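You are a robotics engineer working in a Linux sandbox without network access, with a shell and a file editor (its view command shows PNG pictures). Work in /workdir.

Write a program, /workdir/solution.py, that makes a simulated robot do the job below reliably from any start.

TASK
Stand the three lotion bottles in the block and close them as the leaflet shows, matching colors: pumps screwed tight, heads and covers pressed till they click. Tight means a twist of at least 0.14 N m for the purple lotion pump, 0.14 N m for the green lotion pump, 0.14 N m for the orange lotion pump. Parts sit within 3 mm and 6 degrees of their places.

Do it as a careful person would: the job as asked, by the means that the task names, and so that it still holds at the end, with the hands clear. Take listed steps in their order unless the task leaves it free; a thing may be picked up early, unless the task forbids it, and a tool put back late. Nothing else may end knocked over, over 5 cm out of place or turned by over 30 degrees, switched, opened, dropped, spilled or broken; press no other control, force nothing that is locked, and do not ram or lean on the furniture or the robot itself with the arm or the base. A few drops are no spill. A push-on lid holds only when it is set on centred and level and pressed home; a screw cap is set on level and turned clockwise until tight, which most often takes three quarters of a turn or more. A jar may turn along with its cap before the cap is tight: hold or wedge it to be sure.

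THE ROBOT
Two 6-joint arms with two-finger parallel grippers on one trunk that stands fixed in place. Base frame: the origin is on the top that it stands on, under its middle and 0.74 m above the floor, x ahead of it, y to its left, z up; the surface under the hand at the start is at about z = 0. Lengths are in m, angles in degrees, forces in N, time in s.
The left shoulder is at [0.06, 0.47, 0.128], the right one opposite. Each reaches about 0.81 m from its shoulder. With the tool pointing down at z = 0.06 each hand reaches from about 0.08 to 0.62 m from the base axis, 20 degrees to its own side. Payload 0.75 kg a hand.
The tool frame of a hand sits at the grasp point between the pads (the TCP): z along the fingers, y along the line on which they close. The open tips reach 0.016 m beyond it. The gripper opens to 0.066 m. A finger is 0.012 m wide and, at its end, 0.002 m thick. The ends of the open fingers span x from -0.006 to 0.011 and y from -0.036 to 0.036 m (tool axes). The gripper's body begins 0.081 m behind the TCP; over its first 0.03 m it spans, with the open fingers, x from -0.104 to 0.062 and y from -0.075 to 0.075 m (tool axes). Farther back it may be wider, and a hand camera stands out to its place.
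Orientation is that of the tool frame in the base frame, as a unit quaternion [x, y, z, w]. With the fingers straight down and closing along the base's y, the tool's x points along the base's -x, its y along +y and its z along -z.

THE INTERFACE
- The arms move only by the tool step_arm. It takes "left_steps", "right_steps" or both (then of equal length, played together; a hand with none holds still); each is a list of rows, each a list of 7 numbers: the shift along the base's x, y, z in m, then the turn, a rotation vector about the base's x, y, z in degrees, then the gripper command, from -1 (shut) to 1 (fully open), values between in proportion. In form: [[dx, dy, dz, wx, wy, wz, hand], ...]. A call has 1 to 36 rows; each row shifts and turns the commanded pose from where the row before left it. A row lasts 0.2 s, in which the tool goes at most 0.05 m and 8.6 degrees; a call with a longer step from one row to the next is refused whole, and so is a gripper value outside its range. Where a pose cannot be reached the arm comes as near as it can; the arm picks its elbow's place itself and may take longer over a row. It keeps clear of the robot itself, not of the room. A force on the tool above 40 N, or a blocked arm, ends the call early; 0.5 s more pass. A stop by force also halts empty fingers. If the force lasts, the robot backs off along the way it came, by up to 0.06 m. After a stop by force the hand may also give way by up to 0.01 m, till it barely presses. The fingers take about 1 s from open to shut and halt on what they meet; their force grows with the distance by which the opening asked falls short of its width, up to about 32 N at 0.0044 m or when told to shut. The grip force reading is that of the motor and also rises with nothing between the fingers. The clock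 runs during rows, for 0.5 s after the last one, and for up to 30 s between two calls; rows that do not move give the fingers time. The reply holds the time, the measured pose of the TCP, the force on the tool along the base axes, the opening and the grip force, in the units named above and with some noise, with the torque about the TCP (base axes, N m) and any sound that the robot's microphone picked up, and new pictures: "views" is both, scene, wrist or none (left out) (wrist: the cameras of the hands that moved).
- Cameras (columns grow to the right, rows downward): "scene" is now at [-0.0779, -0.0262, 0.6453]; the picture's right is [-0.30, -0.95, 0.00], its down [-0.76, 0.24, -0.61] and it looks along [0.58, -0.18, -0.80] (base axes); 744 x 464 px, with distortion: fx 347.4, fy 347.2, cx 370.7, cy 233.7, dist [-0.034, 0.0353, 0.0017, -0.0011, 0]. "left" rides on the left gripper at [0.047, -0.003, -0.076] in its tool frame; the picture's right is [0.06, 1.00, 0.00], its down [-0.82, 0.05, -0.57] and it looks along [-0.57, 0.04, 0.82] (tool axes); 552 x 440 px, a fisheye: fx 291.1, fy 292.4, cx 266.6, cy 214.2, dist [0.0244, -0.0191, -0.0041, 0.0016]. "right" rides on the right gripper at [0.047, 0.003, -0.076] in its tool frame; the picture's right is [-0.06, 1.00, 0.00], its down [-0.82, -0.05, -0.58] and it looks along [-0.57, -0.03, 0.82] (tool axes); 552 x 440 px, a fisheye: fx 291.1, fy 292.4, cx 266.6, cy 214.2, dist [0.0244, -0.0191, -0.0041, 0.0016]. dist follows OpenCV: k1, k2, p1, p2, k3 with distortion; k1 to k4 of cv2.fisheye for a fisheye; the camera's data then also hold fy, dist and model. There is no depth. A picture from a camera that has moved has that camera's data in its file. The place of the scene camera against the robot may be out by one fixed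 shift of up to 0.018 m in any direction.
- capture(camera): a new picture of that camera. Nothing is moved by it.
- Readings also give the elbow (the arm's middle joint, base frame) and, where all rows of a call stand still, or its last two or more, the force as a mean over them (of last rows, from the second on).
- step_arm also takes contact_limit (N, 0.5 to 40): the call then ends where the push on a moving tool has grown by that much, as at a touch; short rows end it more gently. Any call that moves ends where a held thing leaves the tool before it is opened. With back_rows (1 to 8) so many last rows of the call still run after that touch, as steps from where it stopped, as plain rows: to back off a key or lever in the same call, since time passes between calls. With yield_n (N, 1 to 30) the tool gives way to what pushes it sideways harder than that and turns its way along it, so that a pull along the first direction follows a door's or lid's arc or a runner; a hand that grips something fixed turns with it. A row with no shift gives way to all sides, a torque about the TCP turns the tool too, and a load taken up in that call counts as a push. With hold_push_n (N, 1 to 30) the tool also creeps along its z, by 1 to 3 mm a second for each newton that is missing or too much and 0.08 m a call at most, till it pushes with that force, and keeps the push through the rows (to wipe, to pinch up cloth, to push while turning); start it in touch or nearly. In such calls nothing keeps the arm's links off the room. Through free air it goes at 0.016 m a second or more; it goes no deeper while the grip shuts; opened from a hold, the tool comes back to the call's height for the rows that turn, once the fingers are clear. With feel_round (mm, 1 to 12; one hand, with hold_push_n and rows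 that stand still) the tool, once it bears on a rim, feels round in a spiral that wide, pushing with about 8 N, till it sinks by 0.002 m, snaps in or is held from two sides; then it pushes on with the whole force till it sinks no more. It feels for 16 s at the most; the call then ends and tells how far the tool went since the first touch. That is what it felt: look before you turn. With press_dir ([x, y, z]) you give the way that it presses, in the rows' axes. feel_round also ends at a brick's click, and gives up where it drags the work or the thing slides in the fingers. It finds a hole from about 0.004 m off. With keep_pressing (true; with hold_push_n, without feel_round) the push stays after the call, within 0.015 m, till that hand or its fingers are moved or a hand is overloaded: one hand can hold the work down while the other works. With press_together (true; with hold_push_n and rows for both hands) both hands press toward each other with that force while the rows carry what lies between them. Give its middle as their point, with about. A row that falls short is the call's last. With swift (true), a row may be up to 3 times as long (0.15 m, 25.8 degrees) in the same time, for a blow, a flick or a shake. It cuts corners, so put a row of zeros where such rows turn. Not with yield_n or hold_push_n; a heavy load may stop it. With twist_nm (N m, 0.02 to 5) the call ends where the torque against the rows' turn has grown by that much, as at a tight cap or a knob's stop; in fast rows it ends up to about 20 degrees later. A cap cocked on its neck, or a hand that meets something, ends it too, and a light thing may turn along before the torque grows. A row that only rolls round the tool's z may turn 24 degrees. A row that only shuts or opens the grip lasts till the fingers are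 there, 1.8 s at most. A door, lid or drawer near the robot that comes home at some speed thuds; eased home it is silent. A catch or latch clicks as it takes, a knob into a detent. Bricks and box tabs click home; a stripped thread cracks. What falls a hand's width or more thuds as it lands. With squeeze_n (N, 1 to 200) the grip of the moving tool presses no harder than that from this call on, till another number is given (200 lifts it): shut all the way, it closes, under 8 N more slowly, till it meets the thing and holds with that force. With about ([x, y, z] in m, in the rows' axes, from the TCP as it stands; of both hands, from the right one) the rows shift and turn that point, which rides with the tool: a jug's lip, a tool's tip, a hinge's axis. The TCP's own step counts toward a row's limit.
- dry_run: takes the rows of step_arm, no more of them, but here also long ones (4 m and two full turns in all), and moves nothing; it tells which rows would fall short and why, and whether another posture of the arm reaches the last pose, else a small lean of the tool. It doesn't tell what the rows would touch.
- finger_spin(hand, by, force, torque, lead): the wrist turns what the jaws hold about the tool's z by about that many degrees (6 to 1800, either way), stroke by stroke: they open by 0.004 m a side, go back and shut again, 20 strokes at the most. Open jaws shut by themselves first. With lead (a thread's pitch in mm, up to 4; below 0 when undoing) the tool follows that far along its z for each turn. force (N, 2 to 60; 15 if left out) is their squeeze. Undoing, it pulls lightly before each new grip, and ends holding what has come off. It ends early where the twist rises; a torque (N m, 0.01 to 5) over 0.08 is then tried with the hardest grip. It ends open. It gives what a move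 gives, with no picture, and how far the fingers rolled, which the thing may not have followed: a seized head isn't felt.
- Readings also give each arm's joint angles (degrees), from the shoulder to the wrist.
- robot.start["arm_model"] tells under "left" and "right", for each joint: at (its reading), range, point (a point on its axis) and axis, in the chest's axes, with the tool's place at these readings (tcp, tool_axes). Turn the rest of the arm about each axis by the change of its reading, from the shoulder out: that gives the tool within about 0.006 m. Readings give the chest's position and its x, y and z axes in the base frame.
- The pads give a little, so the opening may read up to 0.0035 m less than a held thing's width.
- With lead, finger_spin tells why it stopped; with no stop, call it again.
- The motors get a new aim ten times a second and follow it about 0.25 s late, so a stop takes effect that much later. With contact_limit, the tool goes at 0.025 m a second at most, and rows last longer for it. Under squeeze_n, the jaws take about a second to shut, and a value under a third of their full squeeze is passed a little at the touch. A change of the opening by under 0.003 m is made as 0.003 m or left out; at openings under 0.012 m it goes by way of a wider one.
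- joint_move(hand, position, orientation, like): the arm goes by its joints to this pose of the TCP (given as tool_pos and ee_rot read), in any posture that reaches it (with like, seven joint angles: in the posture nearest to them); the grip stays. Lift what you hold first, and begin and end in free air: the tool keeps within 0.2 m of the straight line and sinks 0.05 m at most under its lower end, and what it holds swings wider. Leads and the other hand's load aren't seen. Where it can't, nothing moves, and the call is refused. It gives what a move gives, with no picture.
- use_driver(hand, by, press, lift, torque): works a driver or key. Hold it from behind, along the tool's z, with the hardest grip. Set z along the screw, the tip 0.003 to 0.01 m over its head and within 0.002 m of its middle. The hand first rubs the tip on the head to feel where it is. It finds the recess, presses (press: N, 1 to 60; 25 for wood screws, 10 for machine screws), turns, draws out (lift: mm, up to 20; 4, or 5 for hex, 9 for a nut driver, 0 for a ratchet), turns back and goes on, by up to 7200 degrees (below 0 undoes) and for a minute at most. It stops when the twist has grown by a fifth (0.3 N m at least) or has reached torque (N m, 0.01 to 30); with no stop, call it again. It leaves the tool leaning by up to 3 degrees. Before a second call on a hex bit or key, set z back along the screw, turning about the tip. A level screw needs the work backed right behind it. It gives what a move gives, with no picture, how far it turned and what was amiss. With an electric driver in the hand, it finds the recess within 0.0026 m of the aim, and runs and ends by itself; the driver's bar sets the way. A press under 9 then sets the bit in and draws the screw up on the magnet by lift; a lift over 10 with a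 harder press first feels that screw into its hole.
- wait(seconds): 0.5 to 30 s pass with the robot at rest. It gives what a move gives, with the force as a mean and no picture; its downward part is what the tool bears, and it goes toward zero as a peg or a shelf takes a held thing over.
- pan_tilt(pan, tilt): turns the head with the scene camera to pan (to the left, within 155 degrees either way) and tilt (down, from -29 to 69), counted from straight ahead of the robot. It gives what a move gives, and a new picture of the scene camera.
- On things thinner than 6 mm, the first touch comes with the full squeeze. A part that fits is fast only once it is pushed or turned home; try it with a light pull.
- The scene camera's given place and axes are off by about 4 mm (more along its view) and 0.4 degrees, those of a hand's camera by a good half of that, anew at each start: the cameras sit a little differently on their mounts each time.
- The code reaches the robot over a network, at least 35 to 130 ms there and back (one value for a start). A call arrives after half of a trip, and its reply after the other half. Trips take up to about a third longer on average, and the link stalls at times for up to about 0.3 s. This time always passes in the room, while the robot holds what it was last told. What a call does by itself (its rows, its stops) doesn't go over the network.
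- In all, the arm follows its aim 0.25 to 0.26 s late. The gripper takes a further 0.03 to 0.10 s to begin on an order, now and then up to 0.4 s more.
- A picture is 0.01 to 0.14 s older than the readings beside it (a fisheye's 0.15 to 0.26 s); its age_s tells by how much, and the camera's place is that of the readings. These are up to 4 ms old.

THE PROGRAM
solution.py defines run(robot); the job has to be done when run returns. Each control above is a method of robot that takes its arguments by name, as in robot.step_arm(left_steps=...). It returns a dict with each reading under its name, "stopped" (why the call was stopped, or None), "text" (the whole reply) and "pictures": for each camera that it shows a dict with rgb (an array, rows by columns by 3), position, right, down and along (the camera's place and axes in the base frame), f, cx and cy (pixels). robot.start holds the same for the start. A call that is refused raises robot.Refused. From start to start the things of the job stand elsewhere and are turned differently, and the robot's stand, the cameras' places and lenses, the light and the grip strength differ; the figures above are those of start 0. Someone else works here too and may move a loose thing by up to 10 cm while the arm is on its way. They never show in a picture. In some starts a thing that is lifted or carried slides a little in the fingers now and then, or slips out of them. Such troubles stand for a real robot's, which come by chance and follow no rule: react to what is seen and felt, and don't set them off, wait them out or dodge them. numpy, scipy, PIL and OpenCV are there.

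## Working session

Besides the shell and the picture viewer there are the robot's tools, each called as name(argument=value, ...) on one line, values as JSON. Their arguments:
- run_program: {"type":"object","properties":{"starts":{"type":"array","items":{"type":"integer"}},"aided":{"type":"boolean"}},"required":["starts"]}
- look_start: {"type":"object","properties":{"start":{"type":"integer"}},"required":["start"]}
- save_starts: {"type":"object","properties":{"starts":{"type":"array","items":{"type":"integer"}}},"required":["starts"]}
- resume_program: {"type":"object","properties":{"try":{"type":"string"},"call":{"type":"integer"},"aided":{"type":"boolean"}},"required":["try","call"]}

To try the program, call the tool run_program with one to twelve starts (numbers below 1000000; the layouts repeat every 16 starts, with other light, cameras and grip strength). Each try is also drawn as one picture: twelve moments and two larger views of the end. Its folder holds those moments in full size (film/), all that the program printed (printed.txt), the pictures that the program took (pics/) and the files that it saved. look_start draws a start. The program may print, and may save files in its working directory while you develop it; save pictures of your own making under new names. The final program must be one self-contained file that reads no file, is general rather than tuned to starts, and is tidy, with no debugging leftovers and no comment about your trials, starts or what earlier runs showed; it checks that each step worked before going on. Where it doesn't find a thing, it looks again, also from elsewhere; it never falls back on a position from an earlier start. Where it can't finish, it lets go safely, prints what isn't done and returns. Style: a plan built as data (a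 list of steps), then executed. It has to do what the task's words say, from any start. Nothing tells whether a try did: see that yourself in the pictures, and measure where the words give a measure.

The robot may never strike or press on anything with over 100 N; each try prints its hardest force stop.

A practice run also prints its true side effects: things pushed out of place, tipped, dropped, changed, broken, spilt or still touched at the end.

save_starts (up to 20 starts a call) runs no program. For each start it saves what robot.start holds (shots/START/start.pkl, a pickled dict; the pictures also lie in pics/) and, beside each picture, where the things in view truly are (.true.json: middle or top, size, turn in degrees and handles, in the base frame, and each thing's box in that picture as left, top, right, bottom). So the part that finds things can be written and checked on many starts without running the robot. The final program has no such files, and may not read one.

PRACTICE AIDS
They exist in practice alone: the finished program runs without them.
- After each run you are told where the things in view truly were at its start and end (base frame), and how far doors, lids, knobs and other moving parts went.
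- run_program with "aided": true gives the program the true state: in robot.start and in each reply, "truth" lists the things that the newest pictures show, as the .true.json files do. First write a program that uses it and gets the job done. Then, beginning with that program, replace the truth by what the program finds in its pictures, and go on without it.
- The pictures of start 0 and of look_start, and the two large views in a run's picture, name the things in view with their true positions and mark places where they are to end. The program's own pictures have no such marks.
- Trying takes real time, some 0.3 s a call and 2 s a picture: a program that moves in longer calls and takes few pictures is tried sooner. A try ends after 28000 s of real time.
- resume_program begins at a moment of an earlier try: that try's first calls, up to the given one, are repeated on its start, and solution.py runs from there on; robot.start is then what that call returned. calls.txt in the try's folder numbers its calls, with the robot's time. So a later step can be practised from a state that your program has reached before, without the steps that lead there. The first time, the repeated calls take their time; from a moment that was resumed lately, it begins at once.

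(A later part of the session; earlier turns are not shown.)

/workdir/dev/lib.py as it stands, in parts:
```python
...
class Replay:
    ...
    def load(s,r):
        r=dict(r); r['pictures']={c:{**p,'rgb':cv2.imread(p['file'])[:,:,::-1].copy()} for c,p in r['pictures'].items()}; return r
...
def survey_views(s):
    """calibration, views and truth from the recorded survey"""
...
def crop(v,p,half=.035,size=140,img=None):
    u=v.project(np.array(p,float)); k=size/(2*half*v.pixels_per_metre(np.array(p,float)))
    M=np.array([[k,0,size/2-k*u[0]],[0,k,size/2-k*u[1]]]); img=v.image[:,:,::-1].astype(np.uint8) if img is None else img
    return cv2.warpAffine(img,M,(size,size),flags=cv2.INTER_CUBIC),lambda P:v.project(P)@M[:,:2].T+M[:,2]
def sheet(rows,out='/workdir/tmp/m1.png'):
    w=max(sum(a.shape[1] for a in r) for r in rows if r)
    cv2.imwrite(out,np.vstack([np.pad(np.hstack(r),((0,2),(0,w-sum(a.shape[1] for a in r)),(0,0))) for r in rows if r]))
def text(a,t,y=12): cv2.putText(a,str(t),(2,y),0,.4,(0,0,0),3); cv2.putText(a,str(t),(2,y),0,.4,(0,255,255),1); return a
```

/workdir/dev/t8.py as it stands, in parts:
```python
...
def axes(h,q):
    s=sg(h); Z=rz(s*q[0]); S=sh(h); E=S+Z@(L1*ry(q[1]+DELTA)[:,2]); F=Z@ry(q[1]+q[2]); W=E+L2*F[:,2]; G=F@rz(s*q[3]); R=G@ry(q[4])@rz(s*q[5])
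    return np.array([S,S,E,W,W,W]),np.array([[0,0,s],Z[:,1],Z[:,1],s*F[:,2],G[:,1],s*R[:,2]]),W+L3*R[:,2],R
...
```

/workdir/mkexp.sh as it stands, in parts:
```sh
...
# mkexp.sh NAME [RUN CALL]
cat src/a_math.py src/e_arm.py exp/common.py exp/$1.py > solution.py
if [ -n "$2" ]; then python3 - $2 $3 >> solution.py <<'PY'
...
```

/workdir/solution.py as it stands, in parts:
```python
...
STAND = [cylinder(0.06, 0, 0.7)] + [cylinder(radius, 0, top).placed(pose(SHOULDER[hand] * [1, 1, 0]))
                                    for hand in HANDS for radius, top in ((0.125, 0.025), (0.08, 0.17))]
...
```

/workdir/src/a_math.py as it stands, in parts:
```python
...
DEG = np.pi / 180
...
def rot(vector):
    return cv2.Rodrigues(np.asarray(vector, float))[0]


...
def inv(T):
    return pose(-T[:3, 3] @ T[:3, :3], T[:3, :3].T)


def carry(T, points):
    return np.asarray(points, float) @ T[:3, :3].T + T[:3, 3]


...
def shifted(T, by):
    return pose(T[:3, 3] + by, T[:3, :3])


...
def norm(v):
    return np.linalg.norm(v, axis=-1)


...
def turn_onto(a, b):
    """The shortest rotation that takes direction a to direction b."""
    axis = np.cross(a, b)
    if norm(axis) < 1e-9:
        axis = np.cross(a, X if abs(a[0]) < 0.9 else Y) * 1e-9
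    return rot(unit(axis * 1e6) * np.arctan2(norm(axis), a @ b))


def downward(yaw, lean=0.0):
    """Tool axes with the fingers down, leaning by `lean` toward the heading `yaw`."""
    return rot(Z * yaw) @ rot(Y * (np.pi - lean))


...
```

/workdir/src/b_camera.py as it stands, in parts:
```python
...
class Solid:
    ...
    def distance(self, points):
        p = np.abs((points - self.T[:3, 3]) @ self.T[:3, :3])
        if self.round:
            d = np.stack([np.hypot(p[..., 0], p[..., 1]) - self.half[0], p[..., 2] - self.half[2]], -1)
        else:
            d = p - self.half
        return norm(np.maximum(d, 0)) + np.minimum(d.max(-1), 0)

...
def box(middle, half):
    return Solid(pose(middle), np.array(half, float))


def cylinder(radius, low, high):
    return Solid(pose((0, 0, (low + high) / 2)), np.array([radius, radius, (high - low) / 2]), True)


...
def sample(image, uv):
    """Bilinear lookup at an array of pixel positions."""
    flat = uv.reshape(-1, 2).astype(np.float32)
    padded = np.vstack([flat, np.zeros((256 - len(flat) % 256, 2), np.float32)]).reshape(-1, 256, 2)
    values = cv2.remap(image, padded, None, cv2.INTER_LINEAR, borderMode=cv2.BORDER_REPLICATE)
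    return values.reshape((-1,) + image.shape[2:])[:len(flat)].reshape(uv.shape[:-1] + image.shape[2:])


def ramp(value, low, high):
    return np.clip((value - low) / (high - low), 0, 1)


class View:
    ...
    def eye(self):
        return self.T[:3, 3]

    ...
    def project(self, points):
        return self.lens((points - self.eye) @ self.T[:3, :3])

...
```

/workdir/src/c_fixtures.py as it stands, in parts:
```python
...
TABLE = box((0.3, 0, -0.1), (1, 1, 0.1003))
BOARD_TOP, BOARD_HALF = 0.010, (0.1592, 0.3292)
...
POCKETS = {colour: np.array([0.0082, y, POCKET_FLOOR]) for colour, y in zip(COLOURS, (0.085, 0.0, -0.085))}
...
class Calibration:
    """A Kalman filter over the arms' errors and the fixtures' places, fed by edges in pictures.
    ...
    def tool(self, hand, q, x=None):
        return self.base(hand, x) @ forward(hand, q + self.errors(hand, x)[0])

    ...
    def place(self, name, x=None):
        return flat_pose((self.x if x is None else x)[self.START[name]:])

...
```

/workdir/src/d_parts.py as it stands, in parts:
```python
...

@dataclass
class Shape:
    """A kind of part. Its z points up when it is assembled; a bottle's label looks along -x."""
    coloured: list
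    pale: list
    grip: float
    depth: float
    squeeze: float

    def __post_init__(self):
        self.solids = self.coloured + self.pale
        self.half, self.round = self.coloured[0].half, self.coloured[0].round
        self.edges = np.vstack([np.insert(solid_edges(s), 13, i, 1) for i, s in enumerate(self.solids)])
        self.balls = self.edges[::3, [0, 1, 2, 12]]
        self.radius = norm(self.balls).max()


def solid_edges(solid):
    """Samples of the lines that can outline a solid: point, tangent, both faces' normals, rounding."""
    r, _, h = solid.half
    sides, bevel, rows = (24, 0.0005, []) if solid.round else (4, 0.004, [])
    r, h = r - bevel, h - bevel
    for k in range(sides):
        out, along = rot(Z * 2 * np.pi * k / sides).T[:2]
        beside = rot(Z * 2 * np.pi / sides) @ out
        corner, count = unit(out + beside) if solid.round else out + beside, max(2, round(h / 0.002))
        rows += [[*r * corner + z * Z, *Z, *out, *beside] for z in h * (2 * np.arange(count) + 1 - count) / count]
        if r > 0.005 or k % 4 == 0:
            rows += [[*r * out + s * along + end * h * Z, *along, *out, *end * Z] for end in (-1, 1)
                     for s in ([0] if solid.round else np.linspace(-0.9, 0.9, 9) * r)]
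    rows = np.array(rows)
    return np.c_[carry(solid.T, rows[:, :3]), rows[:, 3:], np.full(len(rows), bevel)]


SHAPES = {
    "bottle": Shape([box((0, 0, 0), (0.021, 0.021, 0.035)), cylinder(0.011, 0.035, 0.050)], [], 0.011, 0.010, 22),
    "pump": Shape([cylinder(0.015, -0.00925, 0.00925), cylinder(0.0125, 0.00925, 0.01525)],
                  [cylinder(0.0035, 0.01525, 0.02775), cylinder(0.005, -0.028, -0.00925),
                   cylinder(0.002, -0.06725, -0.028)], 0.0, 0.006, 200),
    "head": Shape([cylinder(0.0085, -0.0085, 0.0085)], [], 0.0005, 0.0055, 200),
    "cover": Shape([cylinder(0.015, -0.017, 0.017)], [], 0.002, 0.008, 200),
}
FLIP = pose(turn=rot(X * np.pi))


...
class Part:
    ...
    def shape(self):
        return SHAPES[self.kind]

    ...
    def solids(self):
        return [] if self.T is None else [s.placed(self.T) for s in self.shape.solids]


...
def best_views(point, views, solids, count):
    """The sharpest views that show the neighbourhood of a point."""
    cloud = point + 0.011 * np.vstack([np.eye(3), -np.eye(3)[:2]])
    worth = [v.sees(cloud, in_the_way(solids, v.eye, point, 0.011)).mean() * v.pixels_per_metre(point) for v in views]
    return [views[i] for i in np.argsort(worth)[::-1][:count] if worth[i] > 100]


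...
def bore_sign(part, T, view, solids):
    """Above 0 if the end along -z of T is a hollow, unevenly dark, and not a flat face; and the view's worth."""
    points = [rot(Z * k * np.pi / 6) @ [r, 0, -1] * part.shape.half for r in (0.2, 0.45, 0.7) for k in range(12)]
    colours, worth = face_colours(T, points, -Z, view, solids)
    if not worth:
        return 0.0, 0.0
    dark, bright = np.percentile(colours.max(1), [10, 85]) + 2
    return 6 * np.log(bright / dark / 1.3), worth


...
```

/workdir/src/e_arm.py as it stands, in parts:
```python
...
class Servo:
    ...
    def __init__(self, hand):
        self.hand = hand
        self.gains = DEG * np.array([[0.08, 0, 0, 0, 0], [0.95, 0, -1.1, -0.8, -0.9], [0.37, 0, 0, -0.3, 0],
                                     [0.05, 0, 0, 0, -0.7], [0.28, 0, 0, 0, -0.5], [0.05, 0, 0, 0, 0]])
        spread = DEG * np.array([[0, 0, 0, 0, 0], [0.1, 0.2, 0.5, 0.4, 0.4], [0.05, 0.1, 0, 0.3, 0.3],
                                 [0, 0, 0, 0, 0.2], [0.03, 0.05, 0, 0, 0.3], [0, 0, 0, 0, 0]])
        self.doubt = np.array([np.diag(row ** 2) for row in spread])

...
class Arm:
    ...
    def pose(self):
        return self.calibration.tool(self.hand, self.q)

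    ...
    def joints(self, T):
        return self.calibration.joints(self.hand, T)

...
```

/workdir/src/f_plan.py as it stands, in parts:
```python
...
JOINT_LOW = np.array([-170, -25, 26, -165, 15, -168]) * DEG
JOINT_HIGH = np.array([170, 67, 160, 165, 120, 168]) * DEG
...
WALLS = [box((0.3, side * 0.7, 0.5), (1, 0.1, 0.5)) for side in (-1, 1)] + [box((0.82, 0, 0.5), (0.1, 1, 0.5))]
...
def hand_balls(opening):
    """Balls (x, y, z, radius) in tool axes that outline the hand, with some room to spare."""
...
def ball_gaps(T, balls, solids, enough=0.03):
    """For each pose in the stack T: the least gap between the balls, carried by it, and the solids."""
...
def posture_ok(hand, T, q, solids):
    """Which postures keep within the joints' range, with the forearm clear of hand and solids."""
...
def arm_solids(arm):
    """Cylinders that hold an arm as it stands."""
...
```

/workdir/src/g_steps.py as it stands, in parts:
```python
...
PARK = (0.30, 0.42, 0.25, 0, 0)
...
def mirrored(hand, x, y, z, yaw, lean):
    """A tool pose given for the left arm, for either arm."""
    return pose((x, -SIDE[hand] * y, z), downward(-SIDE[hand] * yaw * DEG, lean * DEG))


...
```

View /workdir/start0/pics/000_scene.png

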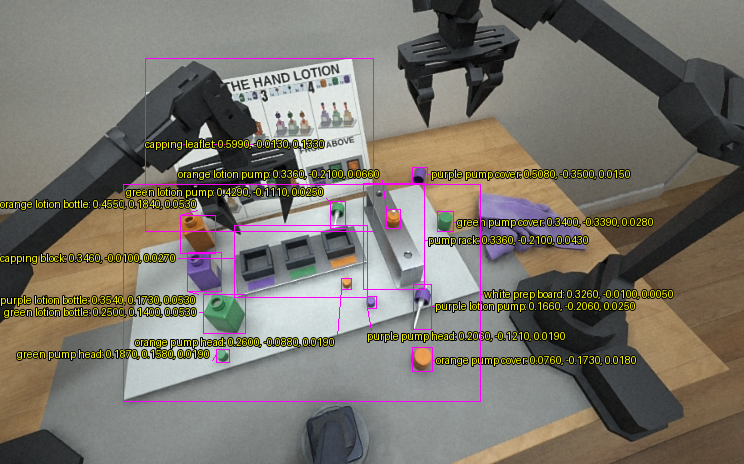

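```bash
cd /workdir && cat dev/t19.py dev/t24.py dev/mont.py dev/all19.sh; ls tmp | head -80
```

```text
from lib import *
def draw_part(v,p,solids,size=140,half=None):
    a,pr=crop(v,p.middle,half or p.shape.radius*1.3,size); E=outline(p.shape,p.T,v,solids)
    for u,e in zip(pr(E[:,:3]),E): cv2.circle(a,(int(u[0]*8),int(u[1]*8)),6,(255,255,0) if e[9] else (0,255,255) if e[10] else (0,0,255),-1,cv2.LINE_AA,3)
    return a
if __name__=='__main__':
  for s in map(int,sys.argv[1:]):
    cal,views,truth=survey_views(s); sol=cal.solids(); t=time.time()
    parts=[Part(c,k) for k in SHAPES for c in COLOURS]; find_parts(parts,views,sol); out=[]
    for p in parts:
        if p.T is None: out.append(f'{p} MISSING'); continue
        o=sol+[x for q in parts if q is not p for x in q.solids]; m=orient(p,views,o); tr=truth[tname(p.colour,p.kind)]
        c=carry(p.T,[0,0,{'bottle':.0075,'pump':-.01975}.get(p.kind,0)]); tilt=np.arccos(p.T[2,2])/DEG; e=(c-tr['c'])*1e3
        lab='' if p.kind!='bottle' or tr['tilt'] else ' y%.0f'%(wrap(np.arctan2(p.T[1,0],p.T[0,0])-(tr['yaw']+90)*DEG)/DEG)
        out.append(f"{p.colour[0]}{p.kind[0]} q{p.quality:.2f} m{m:.1f} e{norm(e):.0f} t{tilt-tr['tilt']:.0f}{lab}"+('!!!' if norm(e)>5 or abs(tilt-tr['tilt'])>10 else ''))
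    print(s,'%.0fs'%(time.time()-t),' | '.join(out),flush=True); pickle.dump([(p.colour,p.kind,p.T) for p in parts],open(f'../tmp/parts{s}.pkl','wb'))
from lib import *
# feed-forward error of the survey moves
import builtins
E=[]
for s in range(16):
    R=Replay(survey_run(s)); cmd={}; row=[]
    for n,kw,r in R.log[1:]:
        if n=='joint_move': cmd[kw['hand']]=pose(kw['position'],Rotation.from_quat(kw['orientation']).as_matrix()); prev=None
        if n=='step_arm':
            h='left' if 'left_steps' in kw else 'right'; qs=[inverse(h,cmd[h])]
            for w in kw[h+'_steps']:
                cmd[h]=nudged(cmd[h],np.r_[np.array(w[3:6])*DEG,w[:3]])
                if any(w[:6]): qs.append(inverse(h,cmd[h]))
            if len(qs)>2:
                q=inverse(h,pose(r[h+'_tool_pos'],Rotation.from_quat(r[h+'_ee_rot']).as_matrix())); way=np.sign(qs[-1]-qs[-2]); sv=Servo(h)
                row.append((h,q,way,qs[-1]-q,sv.terms(q,way),np.abs(qs[-1]-qs[-4 if len(qs)>4 else 0])>2*DEG))
    E.append(row)
for j in range(6):
    G=[];res=[]
    for row in E:
        for h in HANDS:
            A=np.array([x[4][j] for x in row if x[0]==h and x[5][j]]); b=np.array([x[3][j] for x in row if x[0]==h and x[5][j]])/DEG
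            if len(b)<3: continue
            G.append((A,b))
    A=np.vstack([g[0] for g in G]); b=np.concatenate([g[1] for g in G]); w=np.linalg.solve(A.T@A+.3*np.eye(5),A.T@b)
    print(j,len(b),w,'rms %.2f'%np.std(b-A@w),'per-arm mean sd %.2f'%np.std([np.mean(g[1]-g[0]@w) for g in G]),'band sd %.2f'%np.std([np.mean((g[1]-g[0]@w)*g[0][:,0]) for g in G]),'default rms %.2f'%np.sqrt(np.mean((b-A@Servo('left').gains[j]/DEG)**2)))
import cv2,numpy as np,sys
def mont(files,out,cols=3,scale=1.0,rot=True,labels=None):
    ims=[]
    for i,f in enumerate(files):
        a=cv2.imread(f) if isinstance(f,str) else f
        if rot and a.shape[1]==552: a=cv2.rotate(a,cv2.ROTATE_180)
        a=cv2.resize(a,None,fx=scale,fy=scale,interpolation=cv2.INTER_CUBIC)
        lab=labels[i] if labels else (f.split('/')[-1] if isinstance(f,str) else str(i))
        cv2.putText(a,lab,(4,14),0,.45,(0,255,255),1)
        ims.append(a)
    H=max(a.shape[0] for a in ims);W=max(a.shape[1] for a in ims)
    ims=[cv2.copyMakeBorder(a,0,H-a.shape[0],0,W-a.shape[1],0) for a in ims]
    while len(ims)%cols: ims.append(np.zeros_like(ims[0]))
    cv2.imwrite(out,np.vstack([np.hstack(ims[i:i+cols]) for i in range(0,len(ims),cols)]))
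if __name__=='__main__':
    mont(sys.argv[4:],sys.argv[1],int(sys.argv[2]),float(sys.argv[3]))
export OMP_NUM_THREADS=1 OPENBLAS_NUM_THREADS=1
(python3 t19.py 0 1 2 3 4 5 6 7 > ../tmp/o1 & python3 t19.py 8 9 10 11 12 13 14 15 > ../tmp/o2; wait); cat ../tmp/o1 ../tmp/o2 | sed 's/ q0/ /g; s/ e[012] t-\?[0-3]\b//g; s/ y-\?[0-2]\b//g; s/ m\(1\..\|0\.[6-9]\)//g; s/ | / /g'
004_start0.pkl
004_start0.png
004_start13.pkl
004_start13.png
004_start2.pkl
004_start2.png
H.pkl
V.pkl
a.png
b.png
cal0.pkl
cal1.pkl
cal10.pkl
cal11.pkl
cal12.pkl
cal13.pkl
cal14.pkl
cal15.pkl
cal2.pkl
cal3.pkl
cal4.pkl
cal5.pkl
cal6.pkl
cal7.pkl
cal8.pkl
cal9.pkl
hand.pkl
m0.png
m1.png
m2.png
m3.png
o1
o2
parts0.pkl
parts1.pkl
parts10.pkl
parts11.pkl
parts12.pkl
parts13.pkl
parts14.pkl
parts15.pkl
parts2.pkl
parts3.pkl
parts4.pkl
parts5.pkl
parts6.pkl
parts7.pkl
parts8.pkl
parts9.pkl
```

```bash
cd /workdir/dev && cat > maps.py <<'EOF'
from lib import *
def load_layout(s):
    cal=Calibration(); cal.x,cal.P,cal.found,_=pickle.load(open(f'/workdir/tmp/cal{s}.pkl','rb'))
    parts=[Part(c,k,T) for c,k,T in pickle.load(open(f'/workdir/tmp/parts{s}.pkl','rb'))]
    return cal,parts
BGR={'purple':(200,60,160),'green':(60,170,60),'orange':(30,140,255)}
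def draw(cal,parts,k=420,title=''):
    W,H=int(1.0*k),int(.72*k); img=np.full((H,W,3),255,np.uint8)
    px=lambda P:np.c_[(0.5-P[:,1])*k,(0.66-P[:,0])*k]
    def sol(s,c,fill=False):
        if s.round: P=np.array([[s.half[0]*np.cos(a),s.half[0]*np.sin(a),z*s.half[2]] for a in np.arange(12)*np.pi/6 for z in(-1,1)])
        else: P=np.array(list(itertools.product((-1,1),repeat=3)))*s.half
        h=cv2.convexHull((px(carry(s.T,P))*8).astype(np.int32))
        cv2.fillConvexPoly(img,h,c,cv2.LINE_AA,3) if fill else cv2.polylines(img,[h],True,c,1,cv2.LINE_AA,3)
    for s in cal.solids()+STAND: sol(s,(120,120,120))
    for p in parts:
        for s in p.solids: sol(s,BGR[p.colour],not p.upright)
    text(img,title); return img
if __name__=='__main__':
    ims=[draw(*load_layout(s),title=s) for s in range(16)]
    sheet([ims[i:i+4] for i in range(0,16,4)])
EOF
python3 maps.py
```

```text
(no output)
```

View /workdir/tmp/m1.png

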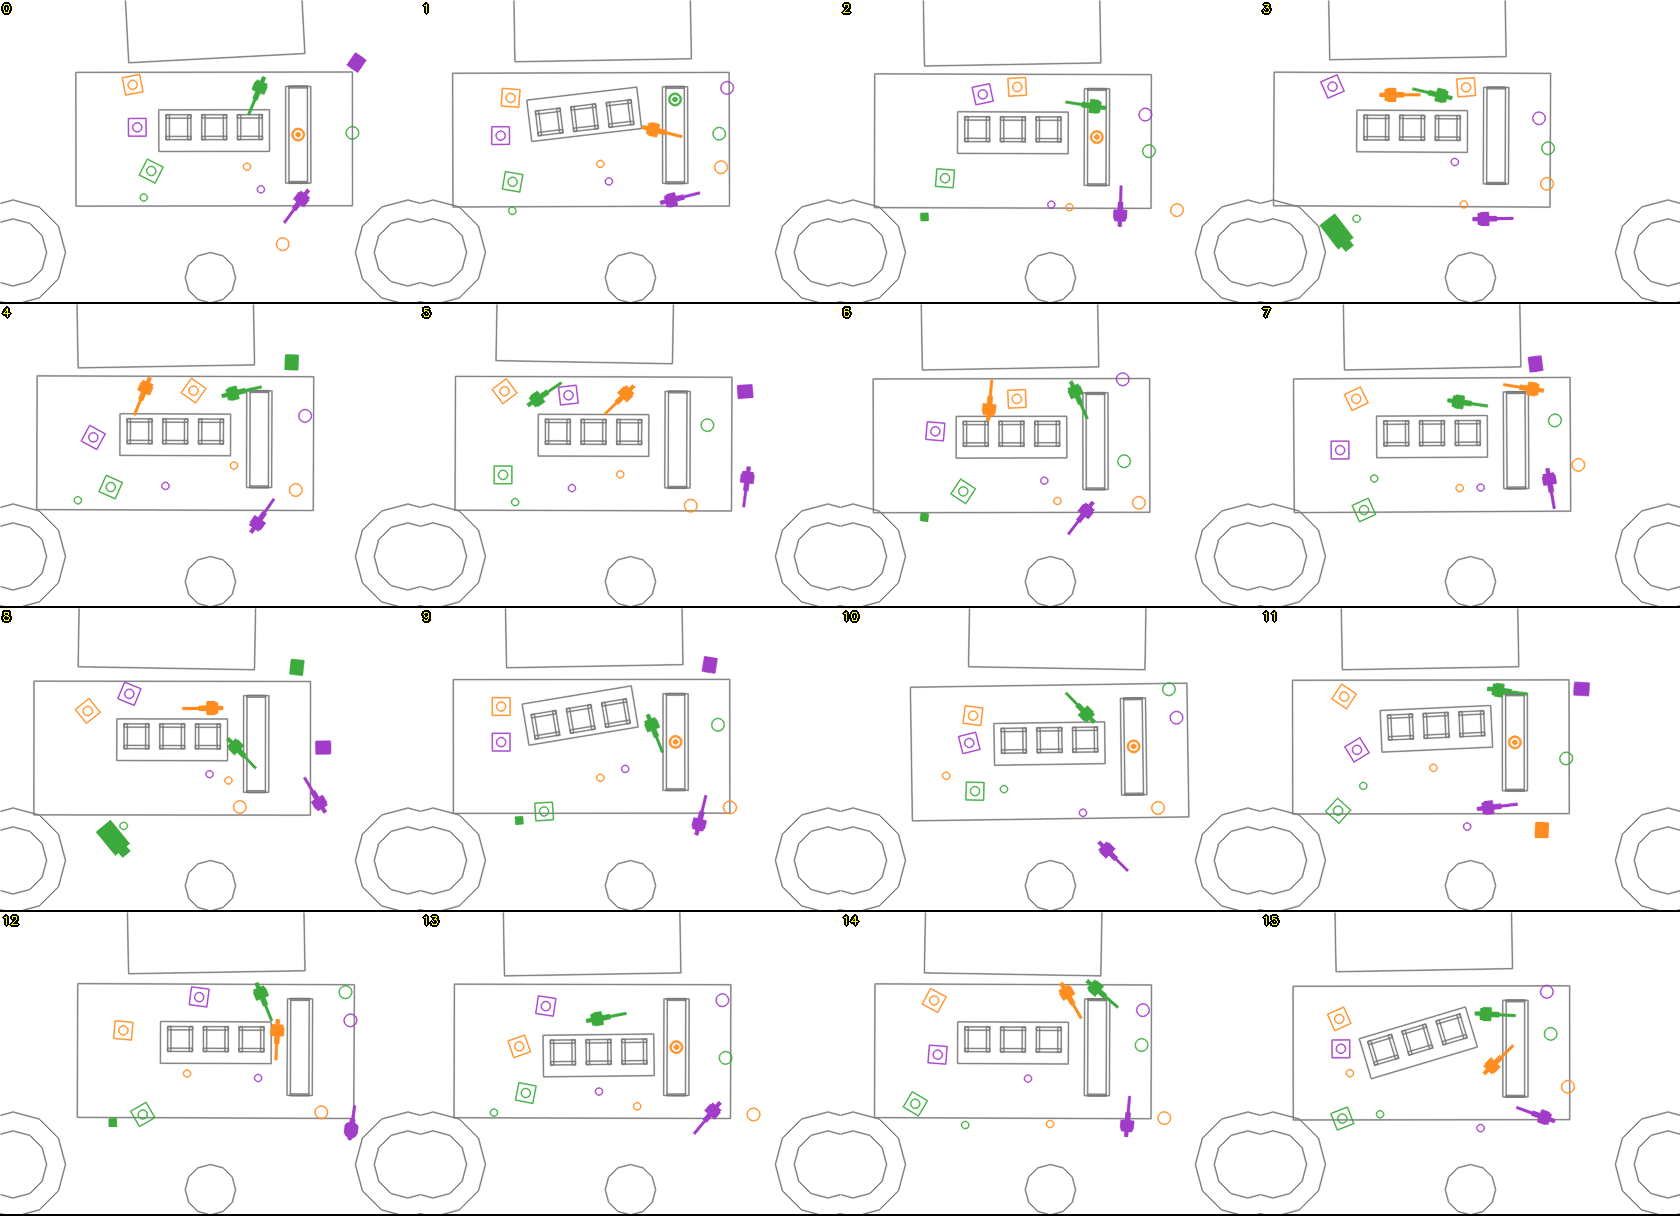

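```bash
cd /workdir && python3 - <<'EOF'
import re
p='src/d_parts.py'; s=open(p).read()
old=s[s.index('@dataclass\nclass Shape'):s.index('def solid_edges')]
new='''@dataclass
class Shape:
    """A kind of part. Its z points up when it is assembled; a bottle's label looks along -x."""
    coloured: list
    pale: list
    grips: list  # height on the axis, reach of the finger tips beyond it, width; the first serves to assemble
    squeeze: float = 200

    def __post_init__(self):
        self.solids = self.coloured + self.pale
        self.half, self.round = self.coloured[0].half, self.coloured[0].round
        self.edges = np.vstack([np.insert(solid_edges(s), 13, i, 1) for i, s in enumerate(self.solids)])
        self.balls = self.edges[::3, [0, 1, 2, 12]]
        self.radius = norm(self.balls).max()
        self.bottom, self.top = (self.edges[:, 2] - self.edges[:, 12]).min(), (self.edges[:, 2] + self.edges[:, 12]).max()


'''
s=s.replace(old,new)
old=s[s.index('SHAPES = {'):s.index('FLIP =')]
new='''SHAPES = {
    "bottle": Shape([box((0, 0, 0), (0.021, 0.021, 0.035)), cylinder(0.011, 0.035, 0.050)], [],
                    [(0.011, 0.010, 0.042)], squeeze=22),
    "pump": Shape([cylinder(0.015, -0.00925, 0.00925), cylinder(0.0125, 0.00925, 0.01525)],
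                  [cylinder(0.0035, 0.01525, 0.02775), cylinder(0.005, -0.028, -0.00925),
                   cylinder(0.002, -0.06725, -0.028)], [(0.0, 0.006, 0.030), (-0.045, 0.006, 0.004)]),
    "head": Shape([cylinder(0.0085, -0.0085, 0.0085)], [], [(0.0005, 0.0055, 0.017)]),
    "cover": Shape([cylinder(0.015, -0.017, 0.017)], [], [(0.002, 0.008, 0.030)]),
}
'''
s=s.replace(old,new)
s=s.replace('''    dark, bright = np.percentile(colours.max(1), [10, 85]) + 2
    return 6 * np.log(bright / dark / 1.3), worth''','''    dark, bright = np.percentile(colours.max(1), [10, 85]) + 2
    body = np.percentile(sample(view.image, view.project(carry(T, 0.7 * part.shape.balls[:, :3]))).max(1), 70) + 2
    return 4 * np.log(bright / dark / 1.3) + 2 * np.log(0.35 * body / dark), worth''')
open(p,'w').write(s)
p='src/e_arm.py'; s=open(p).read()
s=s.replace('[[0.08, 0, 0, 0, 0], [0.95, 0, -1.1, -0.8, -0.9], [0.37, 0, 0, -0.3, 0],','[[0.15, 0, 0, 0, 0], [1.0, -0.24, -1.55, -0.24, 0], [0.39, -0.2, 0.1, -0.2, 0],')
open(p,'w').write(s)
EOF
cat >> src/f_plan.py <<'EOF'


# ---------------------------------------------------------------- grasps, and routes by way of regrasps

PAD_MIDDLE, TIP_REACH = 0.0027, 0.016
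LEANS = np.arange(-180, 180, 7.5) * DEG
SEAT_LEAN = {"bottle": 46 * DEG, "pump": 61 * DEG, "head": 46 * DEG, "cover": 46 * DEG}
STATIONS = ((0.22, 0.0), (0.24, 0.09), (0.24, -0.09), (0.24, 0.2), (0.18, -0.2))


@dataclass
class Site:
    """A pose in which a part rests, and the shifts, each from there, by which it is lifted out."""
    T: np.ndarray
    way_out: np.ndarray
    seat: bool = False


@dataclass
class Grasp:
    hand: str
    tool: np.ndarray
    width: float
    opening: float
    cost: float


def grasp_pose(grip, turn, lean):
    """The tool in a part's axes."""
    return pose(grip[0] * Z, downward(turn, lean)) @ pose((-PAD_MIDDLE, 0, grip[1] - TIP_REACH))


def withdrawn(shape, tool):
    """The tool drawn back along its fingers until it is clear of the part."""
    height, depth, _ = shape.grips[0]
    return tool @ pose(-max(shape.top - height + depth + 0.016, 0.04) * Z)


def about_axis(shape):
    """The turns about its axis that leave a part as it is."""
    return np.array([pose(turn=rot(Z * turn)) for turn in (LEANS if shape.round else [0])])


def discomfort(q):
    """A cost for postures near the joints' limits or the end of the arm's reach."""
    margin = np.minimum(q - JOINT_LOW, JOINT_HIGH - q)
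    return 0.3 * (ramp(margin, 14 * DEG, 0) ** 2).sum(1) + 0.1 * (q[:, 3] ** 2) / 2.5 + 0.01 * q[:, 5] ** 2


class Planner:
    """Plans how a part gets from where it rests to its seat, past the given solids."""

    def __init__(self, calibration, part, floors, obstacles, parked, chance=None):
        self.calibration, self.part, self.shape = calibration, part, part.shape
        self.floors, self.obstacles, self.parked, self.chance = floors, obstacles, parked, chance

    def gaps(self, tools, opening):
        """The hand's clearance; the finger tips may come close to what the part lies on."""
        balls = hand_balls(opening)
        low = np.c_[balls[:, :3], balls[:, 3] - 0.007 * (balls[:, 2] > 0)]
        return np.minimum(ball_gaps(tools, balls, self.obstacles, 0.01), ball_gaps(tools, low, self.floors, 0.01))

    def reach(self, hand, stages):
        """Which columns of tool poses the arm can run through, and their discomfort."""
        ok, cost, last = np.ones(stages.shape[1], bool), np.zeros(stages.shape[1]), None
        for tools in stages:
            q = self.calibration.joints(hand, tools)
            ok[ok] = posture_ok(hand, tools[ok], q[ok], self.obstacles + self.parked[hand])
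            ok &= last is None or np.abs(q - last).max(1) < 50 * DEG
            cost, last = np.fmax(cost, discomfort(q)), q
        return np.where(ok, cost, np.inf)

    def rate(self, site, tools, width):
        """Per hand and tool pose: the cost of taking or leaving the part at a site, and the opening to use."""
        costs, openings = np.full((2, len(tools)), np.inf), np.zeros(len(tools))
        lean, roll = np.arccos(np.clip(-tools[:, 2, 2], -1, 1)), np.abs(tools[:, 2, 1])
        limit = SEAT_LEAN[self.part.kind] if site.seat else 61 * DEG
        index = np.nonzero((lean < limit) & (roll < 0.29))[0]
        tools, back = tools[index], withdrawn(self.shape, tools[index])
        lifted = [tools + pose(shift) - np.eye(4) for shift in site.way_out]
        reach = np.array([self.reach(hand, np.array([back, tools, *lifted])) for hand in HANDS])
        keep = np.isfinite(reach).any(0)
        index, tools, back = index[keep], tools[keep], back[keep]
        carried = np.min([self.gaps(T[keep], width) for T in lifted], 0)
        options = []
        for play, cost in ((0.018, 0), (0.012, 0.05), (0.007, 0.3)):
            gap = np.min([carried] + [self.gaps(tools + share * (back - tools), width + play) for share in (0, 0.4, 1)], 0)
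            options.append(np.where(gap > 0.0005, cost + 1.2 * ramp(gap, 0.008, 0) ** 2, np.inf))
            openings[index] = np.where(np.argmin(options, 0) == len(options) - 1, width + play, openings[index])
        costs[:, index] = reach[:, keep] + np.min(options, 0) + 3 * roll[index] ** 2
        costs += (0.6 if site.seat else 0.25) * (lean / limit) ** 2
        return costs + (0 if self.chance is None else self.chance.uniform(0, 0.8, costs.shape)), openings

    def fits(self, site, allowed):
        """Whether the part itself passes along a site's way out."""
        corners = np.vstack([np.zeros(3), site.way_out])
        shifts = np.vstack([np.linspace(a, b, 6)[1:] for a, b in zip(corners, corners[1:])])
        return ball_gaps(np.array([shifted(site.T, s) for s in shifts]), self.shape.balls, self.obstacles).min() > allowed

    def starts(self):
        """The part's present pose, with each way out that is free."""
        T = self.part.T
        if self.shape.round and abs(T[2, 2]) < 0.95:
            T = T @ pose(turn=rot(Z * np.arctan2(T[2, 1], T[2, 0])))
        rise = 0.025 - self.shape.bottom if self.part.upright and self.part.kind == "pump" else 0.035
        allowed = min(ball_gaps(T[None], self.shape.balls, self.obstacles)[0], 0.001) - 0.0015
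        if self.fits(Site(T, [(rise + 0.04) * Z]), allowed):
            return [Site(T, np.array([rise * Z]))]
        sites = []
        for turn in np.arange(8) * np.pi / 4:
            slides = [rot(Z * turn) @ X * slide for slide in (0.02, 0.035, 0.05, 0.07, 0.1)]
            free = [s for s in slides if self.fits(Site(T, [0.008 * Z, s + 0.008 * Z, s + 0.09 * Z]), allowed)]
            sites += [Site(T, s + 0.008 * Z + np.array([-s, 0 * Z, 0.02 * Z])) for s in free[1:2] or free]
        return sites

    def stations(self):
        """Free, level spots where the part may be set down, in each useful posture."""
        grid = np.array(list(itertools.product(np.arange(0.1, 0.3, 0.01), np.arange(-0.28, 0.281, 0.01), [0.026])))
        room = np.min([solid.distance(grid) for solid in self.obstacles], 0)
        board = self.floors[-1].distance(grid * [1, 1, 0] - 0.001 * Z + self.floors[-1].T[2, 3] * Z)
        on_board = np.min([self.floors[-1].distance(grid * [1, 1, 0] + 0.03 * way) < 0 for way in (X, -X, Y, -Y)], 0)
        level = on_board | (board > 0.04)
        R = self.part.T[:3, :3]
        lying = turn_onto(R[:, np.abs(R[2, :2]).argmax()] * np.sign(R[2, np.abs(R[2, :2]).argmax()]), Z) @ R
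        postures = [] if self.part.kind == "pump" else [(np.eye(3), self.shape.half[2])]
        if self.part.kind == "pump" or not self.part.upright:
            postures.append((rot(Y * np.pi / 2) if self.shape.round else lying, self.shape.half[0]))
        sites = []
        for anchor in STATIONS:
            i = np.where(level, np.minimum(room, 0.07) - 0.25 * norm(grid[:, :2] - anchor), -1).argmax()
            for R, height in postures:
                for turn in LEANS[::48 if self.shape.round and R[2, 2] > 0.5 else 4]:
                    T = pose((*grid[i, :2], height + BOARD_TOP * on_board[i] + 0.0004), rot(Z * turn) @ R)
                    if ball_gaps(T[None], self.shape.balls, self.obstacles)[0] > 0.012:
                        sites.append(Site(T, np.array([0.035 * Z])))
        return sites

    def options(self, site):
        """Per hand and hold (a way in which the part sits in the fingers): the best grasp at a site."""
        found = []
        for grip in self.shape.grips:
            faces = [0] if self.shape.round else np.arange(4) * np.pi / 2
            holds = np.array([grasp_pose(grip, face, lean) for face in faces for lean in LEANS])
            tools = site.T @ about_axis(self.shape) @ holds[:, None]
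            costs, openings = self.rate(site, tools.reshape(-1, 4, 4), grip[2])
            if grip is not self.shape.grips[0]:
                costs += 0.5 if abs(site.T[2, 2]) < 0.7 else np.inf
            costs, openings = costs.reshape(2, *tools.shape[:2]), openings.reshape(tools.shape[:2])
            found += [Grasp(hand, tools[i, j], grip[2], openings[i, j], cost[i, j])
                      for hand, cost in zip(HANDS, costs) for i, j in enumerate(cost.argmin(1))]
        return found

    def route(self, seat):
        """The cheapest route's cost and its first leg: the site to leave, the grasp, the site to go to."""
        starts = self.starts()
        sites, options, best = [], [], (np.inf, None)
        for more in (lambda: [seat] + starts, self.stations):
            if starts and best[0] > 2.2:
                sites += more()
                options += [self.options(site) for site in sites[len(options):]]
                costs = np.array([[grasp.cost for grasp in row] for row in options])
                legs = 1 + costs[:, None] + costs[None, :]
                legs[:, 1:1 + len(starts)] = np.inf
                rest = np.r_[0, np.full(len(sites) - 1, np.inf)]
                for _ in range(3):
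                    rest = np.minimum(rest, (legs.min(2) + rest).min(1))
                totals = legs[1:1 + len(starts)] + rest[:, None]
                a, b, k = np.unravel_index(totals.argmin(), totals.shape)
                best = totals[a, b, k], (starts[a], options[1 + a][k], sites[b])
        return best

    def release(self, hand, grip, width, site):
        """The best way to leave the part at a site when it sits in the tool at `grip`."""
        tools = site.T @ about_axis(self.shape) @ inv(grip)
        costs, openings = self.rate(site, tools, width)
        i = costs[HANDS.index(hand)].argmin()
        return Grasp(hand, tools[i], width, openings[i], costs[HANDS.index(hand), i])
EOF
cat > dev/t25.py <<'EOF'
from maps import *
SEATZ={'bottle':.035,'pump':.035+.04955,'head':.035+.0445+.03175,'cover':.035+.0445+.02625}
OUT={'bottle':.036,'pump':.08,'head':.02,'cover':.04}
def park_solids(cal,hand):
    class A: pass
    a=A(); a.hand=hand; a.pose=mirrored(hand,*PARK); a.q=cal.joints(hand,a.pose); return arm_solids(a)
def sim(s):
    cal,parts=load_layout(s); parked={'left':park_solids(cal,'right'),'right':park_solids(cal,'left')}; out=[]; t0=time.time()
    for kind in SHAPES:
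        todo=[p for p in parts if p.kind==kind]
        while todo:
            def plan(p):
                ob=cal.solids(['block','rack','leaflet'])+STAND+WALLS+[x for q in parts if q is not p for x in q.solids]
                pl=Planner(cal,p,[TABLE]+cal.solids(['board']),ob,parked)
                seat=Site(cal.place('block')@pose(POCKETS[p.colour]+SEATZ[kind]*Z),np.array([OUT[kind]*Z]),True)
                return pl,seat,pl.route(seat)
            R=[plan(p) for p in todo]; i=int(np.argmin([r[2][0] for r in R])); p=todo.pop(i); pl,seat,(c,leg)=R[i]; txt=f'{p.colour[0]}{kind[0]} {c:.1f}'
            for k in range(5):
                if not np.isfinite(c): txt+=' FAIL'; break
                a,g,b=leg; rel=pl.release(g.hand,inv(g.tool)@a.T,g.width,b); L=lambda T:int(np.sign(-T[2,0])*np.arccos(-T[2,2])/DEG)
                txt+=f" {g.hand[0]}{'T' if g.width<.01 else ''}{'S' if len(a.way_out)>1 else ''}({L(g.tool)}|{g.cost:.1f}>{L(rel.tool)}|{rel.cost:.1f})"
                p.T=rel.tool@inv(g.tool)@a.T
                if b.seat: break
                pl,seat,(c,leg)=plan(p)
            p.T=seat.T if kind!='pump' else shifted(seat.T,-.005*Z)
            if kind!='head' or 'FAIL' in txt or txt.count('(')>1 or 1: out.append(txt)
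    print(s,'%.0fs'%(time.time()-t0),' ; '.join(out),flush=True)
for s in map(int,sys.argv[1:]): sim(s)
EOF
cd dev && export OMP_NUM_THREADS=1 OPENBLAS_NUM_THREADS=1 && (python3 t25.py 0 2 > ../tmp/o1 2>&1 & python3 t25.py 3 9 > ../tmp/o2 2>&1; wait); cat ../tmp/o1 ../tmp/o2
```

```text
/workdir/dev/t25.py:20: RuntimeWarning: invalid value encountered in arccos
  a,g,b=leg; rel=pl.release(g.hand,inv(g.tool)@a.T,g.width,b); L=lambda T:int(np.sign(-T[2,0])*np.arccos(-T[2,2])/DEG)
Traceback (most recent call last):
  File "/workdir/dev/t25.py", line 28, in <module>
    for s in map(int,sys.argv[1:]): sim(s)
                                    ~~~^^^
  File "/workdir/dev/t25.py", line 21, in sim
    txt+=f" {g.hand[0]}{'T' if g.width<.01 else ''}{'S' if len(a.way_out)>1 else ''}({L(g.tool)}|{g.cost:.1f}>{L(rel.tool)}|{rel.cost:.1f})"
                                                                                                               ~^^^^^^^^^^
  File "/workdir/dev/t25.py", line 20, in <lambda>
    a,g,b=leg; rel=pl.release(g.hand,inv(g.tool)@a.T,g.width,b); L=lambda T:int(np.sign(-T[2,0])*np.arccos(-T[2,2])/DEG)
                                                                            ~~~^^^^^^^^^^^^^^^^^^^^^^^^^^^^^^^^^^^^^^^^^
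ValueError: cannot convert float NaN to integer
/workdir/dev/t25.py:20: RuntimeWarning: invalid value encountered in arccos
  a,g,b=leg; rel=pl.release(g.hand,inv(g.tool)@a.T,g.width,b); L=lambda T:int(np.sign(-T[2,0])*np.arccos(-T[2,2])/DEG)
Traceback (most recent call last):
  File "/workdir/dev/t25.py", line 28, in <module>
    for s in map(int,sys.argv[1:]): sim(s)
                                    ~~~^^^
  File "/workdir/dev/t25.py", line 21, in sim
    txt+=f" {g.hand[0]}{'T' if g.width<.01 else ''}{'S' if len(a.way_out)>1 else ''}({L(g.tool)}|{g.cost:.1f}>{L(rel.tool)}|{rel.cost:.1f})"
                                                                                                               ~^^^^^^^^^^
  File "/workdir/dev/t25.py", line 20, in <lambda>
    a,g,b=leg; rel=pl.release(g.hand,inv(g.tool)@a.T,g.width,b); L=lambda T:int(np.sign(-T[2,0])*np.arccos(-T[2,2])/DEG)
                                                                            ~~~^^^^^^^^^^^^^^^^^^^^^^^^^^^^^^^^^^^^^^^^^
ValueError: cannot convert float NaN to integer
```

```bash
cd /workdir/dev && sed -i 's/np.arccos(-T\[2,2\])/np.arccos(min(1,-T[2,2]))/' t25.py && cat > all25.sh <<'EOF'
export OMP_NUM_THREADS=1 OPENBLAS_NUM_THREADS=1
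(python3 t25.py 0 1 2 3 4 5 6 7 > ../tmp/o1 2>&1 & python3 t25.py 8 9 10 11 12 13 14 15 > ../tmp/o2 2>&1; wait); cat ../tmp/o1 ../tmp/o2 | sed -E 's/ ; [pgo][bhc] 1\.[0-3] [lr]\([^)]*\)( ;|$)/\1/g; s/ ; [pgo][bhc] 1\.[0-3] [lr]\([^)]*\)( ;|$)/\1/g; s/\|0\.[01]//g'
EOF
bash all25.sh
```

```text
Still running in the background as job /tmp/bash_jobs.1000/134bb3309d59 (pid 4198).
```

```bash
cd /workdir/dev && cat ../tmp/o1 ../tmp/o2 | sed -E 's/\|0\.[01]//g'
```

```text
0 98s pb 1.0 l(0>0) ; gb 1.0 l(7>7) ; ob 1.5 l(-22|0.3>-22|0.2) ; op 1.4 r(0|0.4>0) ; gp 2.4 r(31|0.7>-59|0.6) ; pp 2.7 r(-20>-22) r(44|0.2>-44|0.4) ; oh 1.0 r(0>0) ; gh 1.0 l(7>7) ; ph 1.1 l(14>14) ; oc 1.0 r(0>0) ; gc 1.0 r(7>7) ; pc 1.9 r(-43|0.3>45|0.6)
1 92s ob 1.0 l(0>0) ; gb 1.0 l(-7>-7) ; pb 1.1 l(-7>-7) ; pp 1.9 r(-46|0.5>45|0.4) ; gp 2.0 r(-37|0.7>-37|0.3) ; op 2.8 rS(-17|0.3>-7) l(52|0.3>-37|0.3) ; oh 1.0 l(0>0) ; ph 1.0 l(7>7) ; gh 1.0 l(-4>-7) ; pc 1.1 r(15>15) ; gc 1.5 r(30>30|0.4) ; oc 2.0 r(-1>0) l(0>0)
2 66s pb 1.0 l(0>0) ; ob 1.0 l(7>7) ; gb 1.1 l(0>0) ; op 1.6 r(7|0.5>7) ; pp 1.7 r(-39>52|0.5) ; gp inf FAIL ; ph 1.0 l(0>0) ; oh 1.0 l(6>7) ; gh 2.1 l(45|0.5>-45|0.6) ; oc 1.1 r(-7>-7) ; gc 1.4 r(30>29|0.3) ; pc 2.1 r(43|0.2>45|0.8)
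3 83s pb 1.0 l(0>0) ; ob 1.1 l(15>14) ; gb 2.0 l(60|0.7>-30|0.3) ; op 2.0 l(41|0.5>-52|0.5) ; pp 2.1 l(32|0.5>-59|0.6) ; gp 2.7 l(15>15) r(45|0.2>-44|0.4) ; oh 1.0 l(1>0) ; ph 1.0 l(1>0) ; gh 1.0 l(-2>0) ; oc 1.2 r(22>22) ; gc 1.6 r(36|0.2>37|0.4) ; pc 2.0 r(0>0) l(0>0)
4 155s gb 1.0 l(0>0) ; ob 1.0 l(7>7) ; pb 1.0 l(0>0) ; gp 1.9 l(39|0.4>-52|0.5) ; op 2.6 l(6>7) r(45|0.2>-45|0.4) ; pp 2.6 l(8>7) l(52|0.3>-37|0.3) ; ph 1.0 l(-1>0) ; gh 1.0 l(-7>-7) ; oh 1.2 l(15>15) ; oc 1.0 r(7>7) ; pc 1.8 r(44|0.2>45|0.6) ; gc 2.7 r(-5>-7) r(60|0.4>-30|0.3)
5 58s pb 1.0 l(0>0) ; gb 1.0 l(-7>-7) ; ob 1.1 l(0>0) ; pp 1.6 r(-38>52|0.5) ; gp 1.7 l(46|0.3>-44|0.4) ; op 2.7 l(8>7) r(45|0.2>-45|0.4) ; ph 1.0 l(0>0) ; gh 1.0 l(-1>0) ; oh 1.0 r(8>7) ; oc 1.0 r(7>7) ; gc 1.4 r(30>30|0.3) ; pc 2.2 r(-44|0.3>45|0.9)
8 212s pb 1.0 l(0>0) ; ob 1.0 l(7>7) ; gb 2.3 l(60|1.0>-29|0.3) ; pp 2.4 r(32|0.8>-59|0.7) ; op 3.3 l(24|0.7>22) r(45|0.2>-44|0.4) ; gp inf FAIL ; gh 1.0 l(-3>0) ; ph 1.0 l(0>0) ; oh 1.0 l(8>7) ; oc 1.0 l(7>7) ; gc 2.7 r(-5>-7) r(60|0.4>-29|0.3) ; pc 2.8 r(-1>0) l(52|0.3>-37|0.4)
9 95s ob 1.0 l(0>0) ; gb 1.0 l(0>0) ; pb 1.1 l(-7>-7) ; pp 1.6 r(53|0.3>-37|0.3) ; op 2.2 l(-30|1.0>-30|0.2) ; gp inf FAIL ; oh 1.0 l(0>0) ; ph 1.0 l(7>7) ; gh 1.7 l(51|0.3>-37|0.4) ; gc 1.6 r(36|0.2>37|0.4) ; oc 1.8 l(46|0.2>45|0.6) ; pc 2.7 r(1>0) l(60|0.4>-30|0.3)
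10 70s pb 1.0 l(0>0) ; gb 1.1 l(0>0) ; ob 1.3 l(-22>-22|0.2) ; op 1.4 r(0|0.4>0) ; pp 1.6 r(-39>52|0.5) ; gp 3.2 r(-19|0.5>-15) r(37>-52|0.5) ; ph 1.0 l(-1>0) ; gh 1.0 l(6>7) ; oh 1.2 l(20>22) ; oc 1.0 r(0>0) ; gc 1.0 r(8>7) ; pc 1.2 r(22>22|0.2)
11 71s pb 1.0 l(0>0) ; ob 1.1 l(-7>-7) ; gb 1.1 l(-14>-15) ; op 1.6 r(15|0.6>15) ; pp 1.7 l(30>-59|0.6) ; gp inf FAIL ; gh 1.0 l(0>0) ; ph 1.0 l(1>0) ; oh 1.0 r(9>7) ; gc 1.4 r(28>30|0.3) ; oc 1.7 r(50|0.3>-37|0.4) ; pc 2.1 r(-43|0.2>44|0.9)
12 108s gb 1.1 l(7>7) ; pb 1.1 l(15>15) ; ob 1.4 l(-22>-22|0.4) ; gp 2.6 r(6>7) r(52|0.3>-37|0.3) ; pp 3.1 r(15|0.4>45|0.2) l(52|0.3>-37|0.3) ; op 4.8 rT(-28|1.5>-29) l(-45|0.2>45|0.4) ; oh 1.0 r(-1>0) ; ph 1.1 l(15>14) ; gh 1.8 l(52|0.3>-37|0.4) ; oc 1.0 r(-7>-7) ; gc 1.0 r(8>7) ; pc 1.2 r(23>22)
13 20s ob 1.0 l(0>0) ; pb 1.0 l(0>0) ; gb 1.1 l(0>0) ; op 1.5 r(0|0.4>0) ; pp 1.5 r(-46|0.2>45|0.4) ; gp 2.0 l(34|0.3>-59|0.6) ; ph 1.0 l(0>0) ; oh 1.0 l(8>7) ; gh 1.0 l(-8>-7) ; oc 1.0 r(-8>-7) ; gc 1.2 r(22>22) ; pc 1.7 r(36>37|0.5)
```

```bash
kill -- -$(cat /tmp/bash_jobs.1000/134bb3309d59/pid) 2>/dev/null; cd /workdir/dev && cat > t26.py <<'EOF'
from maps import *
from t19 import draw_part
rows=[]
for s,c in((2,'green'),(8,'green'),(9,'green'),(11,'green'),(12,'orange')):
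    cal,views,truth=survey_views(s); _,parts=load_layout(s); p=[q for q in parts if q.kind=='pump' and q.colour==c][0]; sol=cal.solids()
    rows.append([text(crop(v,p.middle,.09,270)[0][::-1,::-1].copy(),s) for v in best_views(p.middle,views,sol,5)])
    print(s,(inv(cal.place('rack'))@p.T)[:3,2:].T*[[1],[1000]],(inv(cal.place('block'))@p.T)[:3,3]*1000)
sheet(rows)
EOF
python3 t26.py
```

```text
2 [[-0.15 -0.99  0.  ]
 [73.22  7.44 28.16]] [  63.49 -192.54   28.16]
8 [[ 0.73  0.68 -0.  ]
 [-8.29 47.69 25.33]] [ -17.97 -152.38   25.33]
9 [[ 0.93  0.36 -0.01]
 [38.8  55.84 25.41]] [ 52.09 165.11  25.41]
11 [[  0.14   0.99  -0.01]
 [124.49  37.02  25.18]] [  84.99 -153.94   25.18]
12 [[ 1.   -0.05 -0.03]
 [36.87 53.78 25.63]] [  26.96 -146.39   25.63]
```

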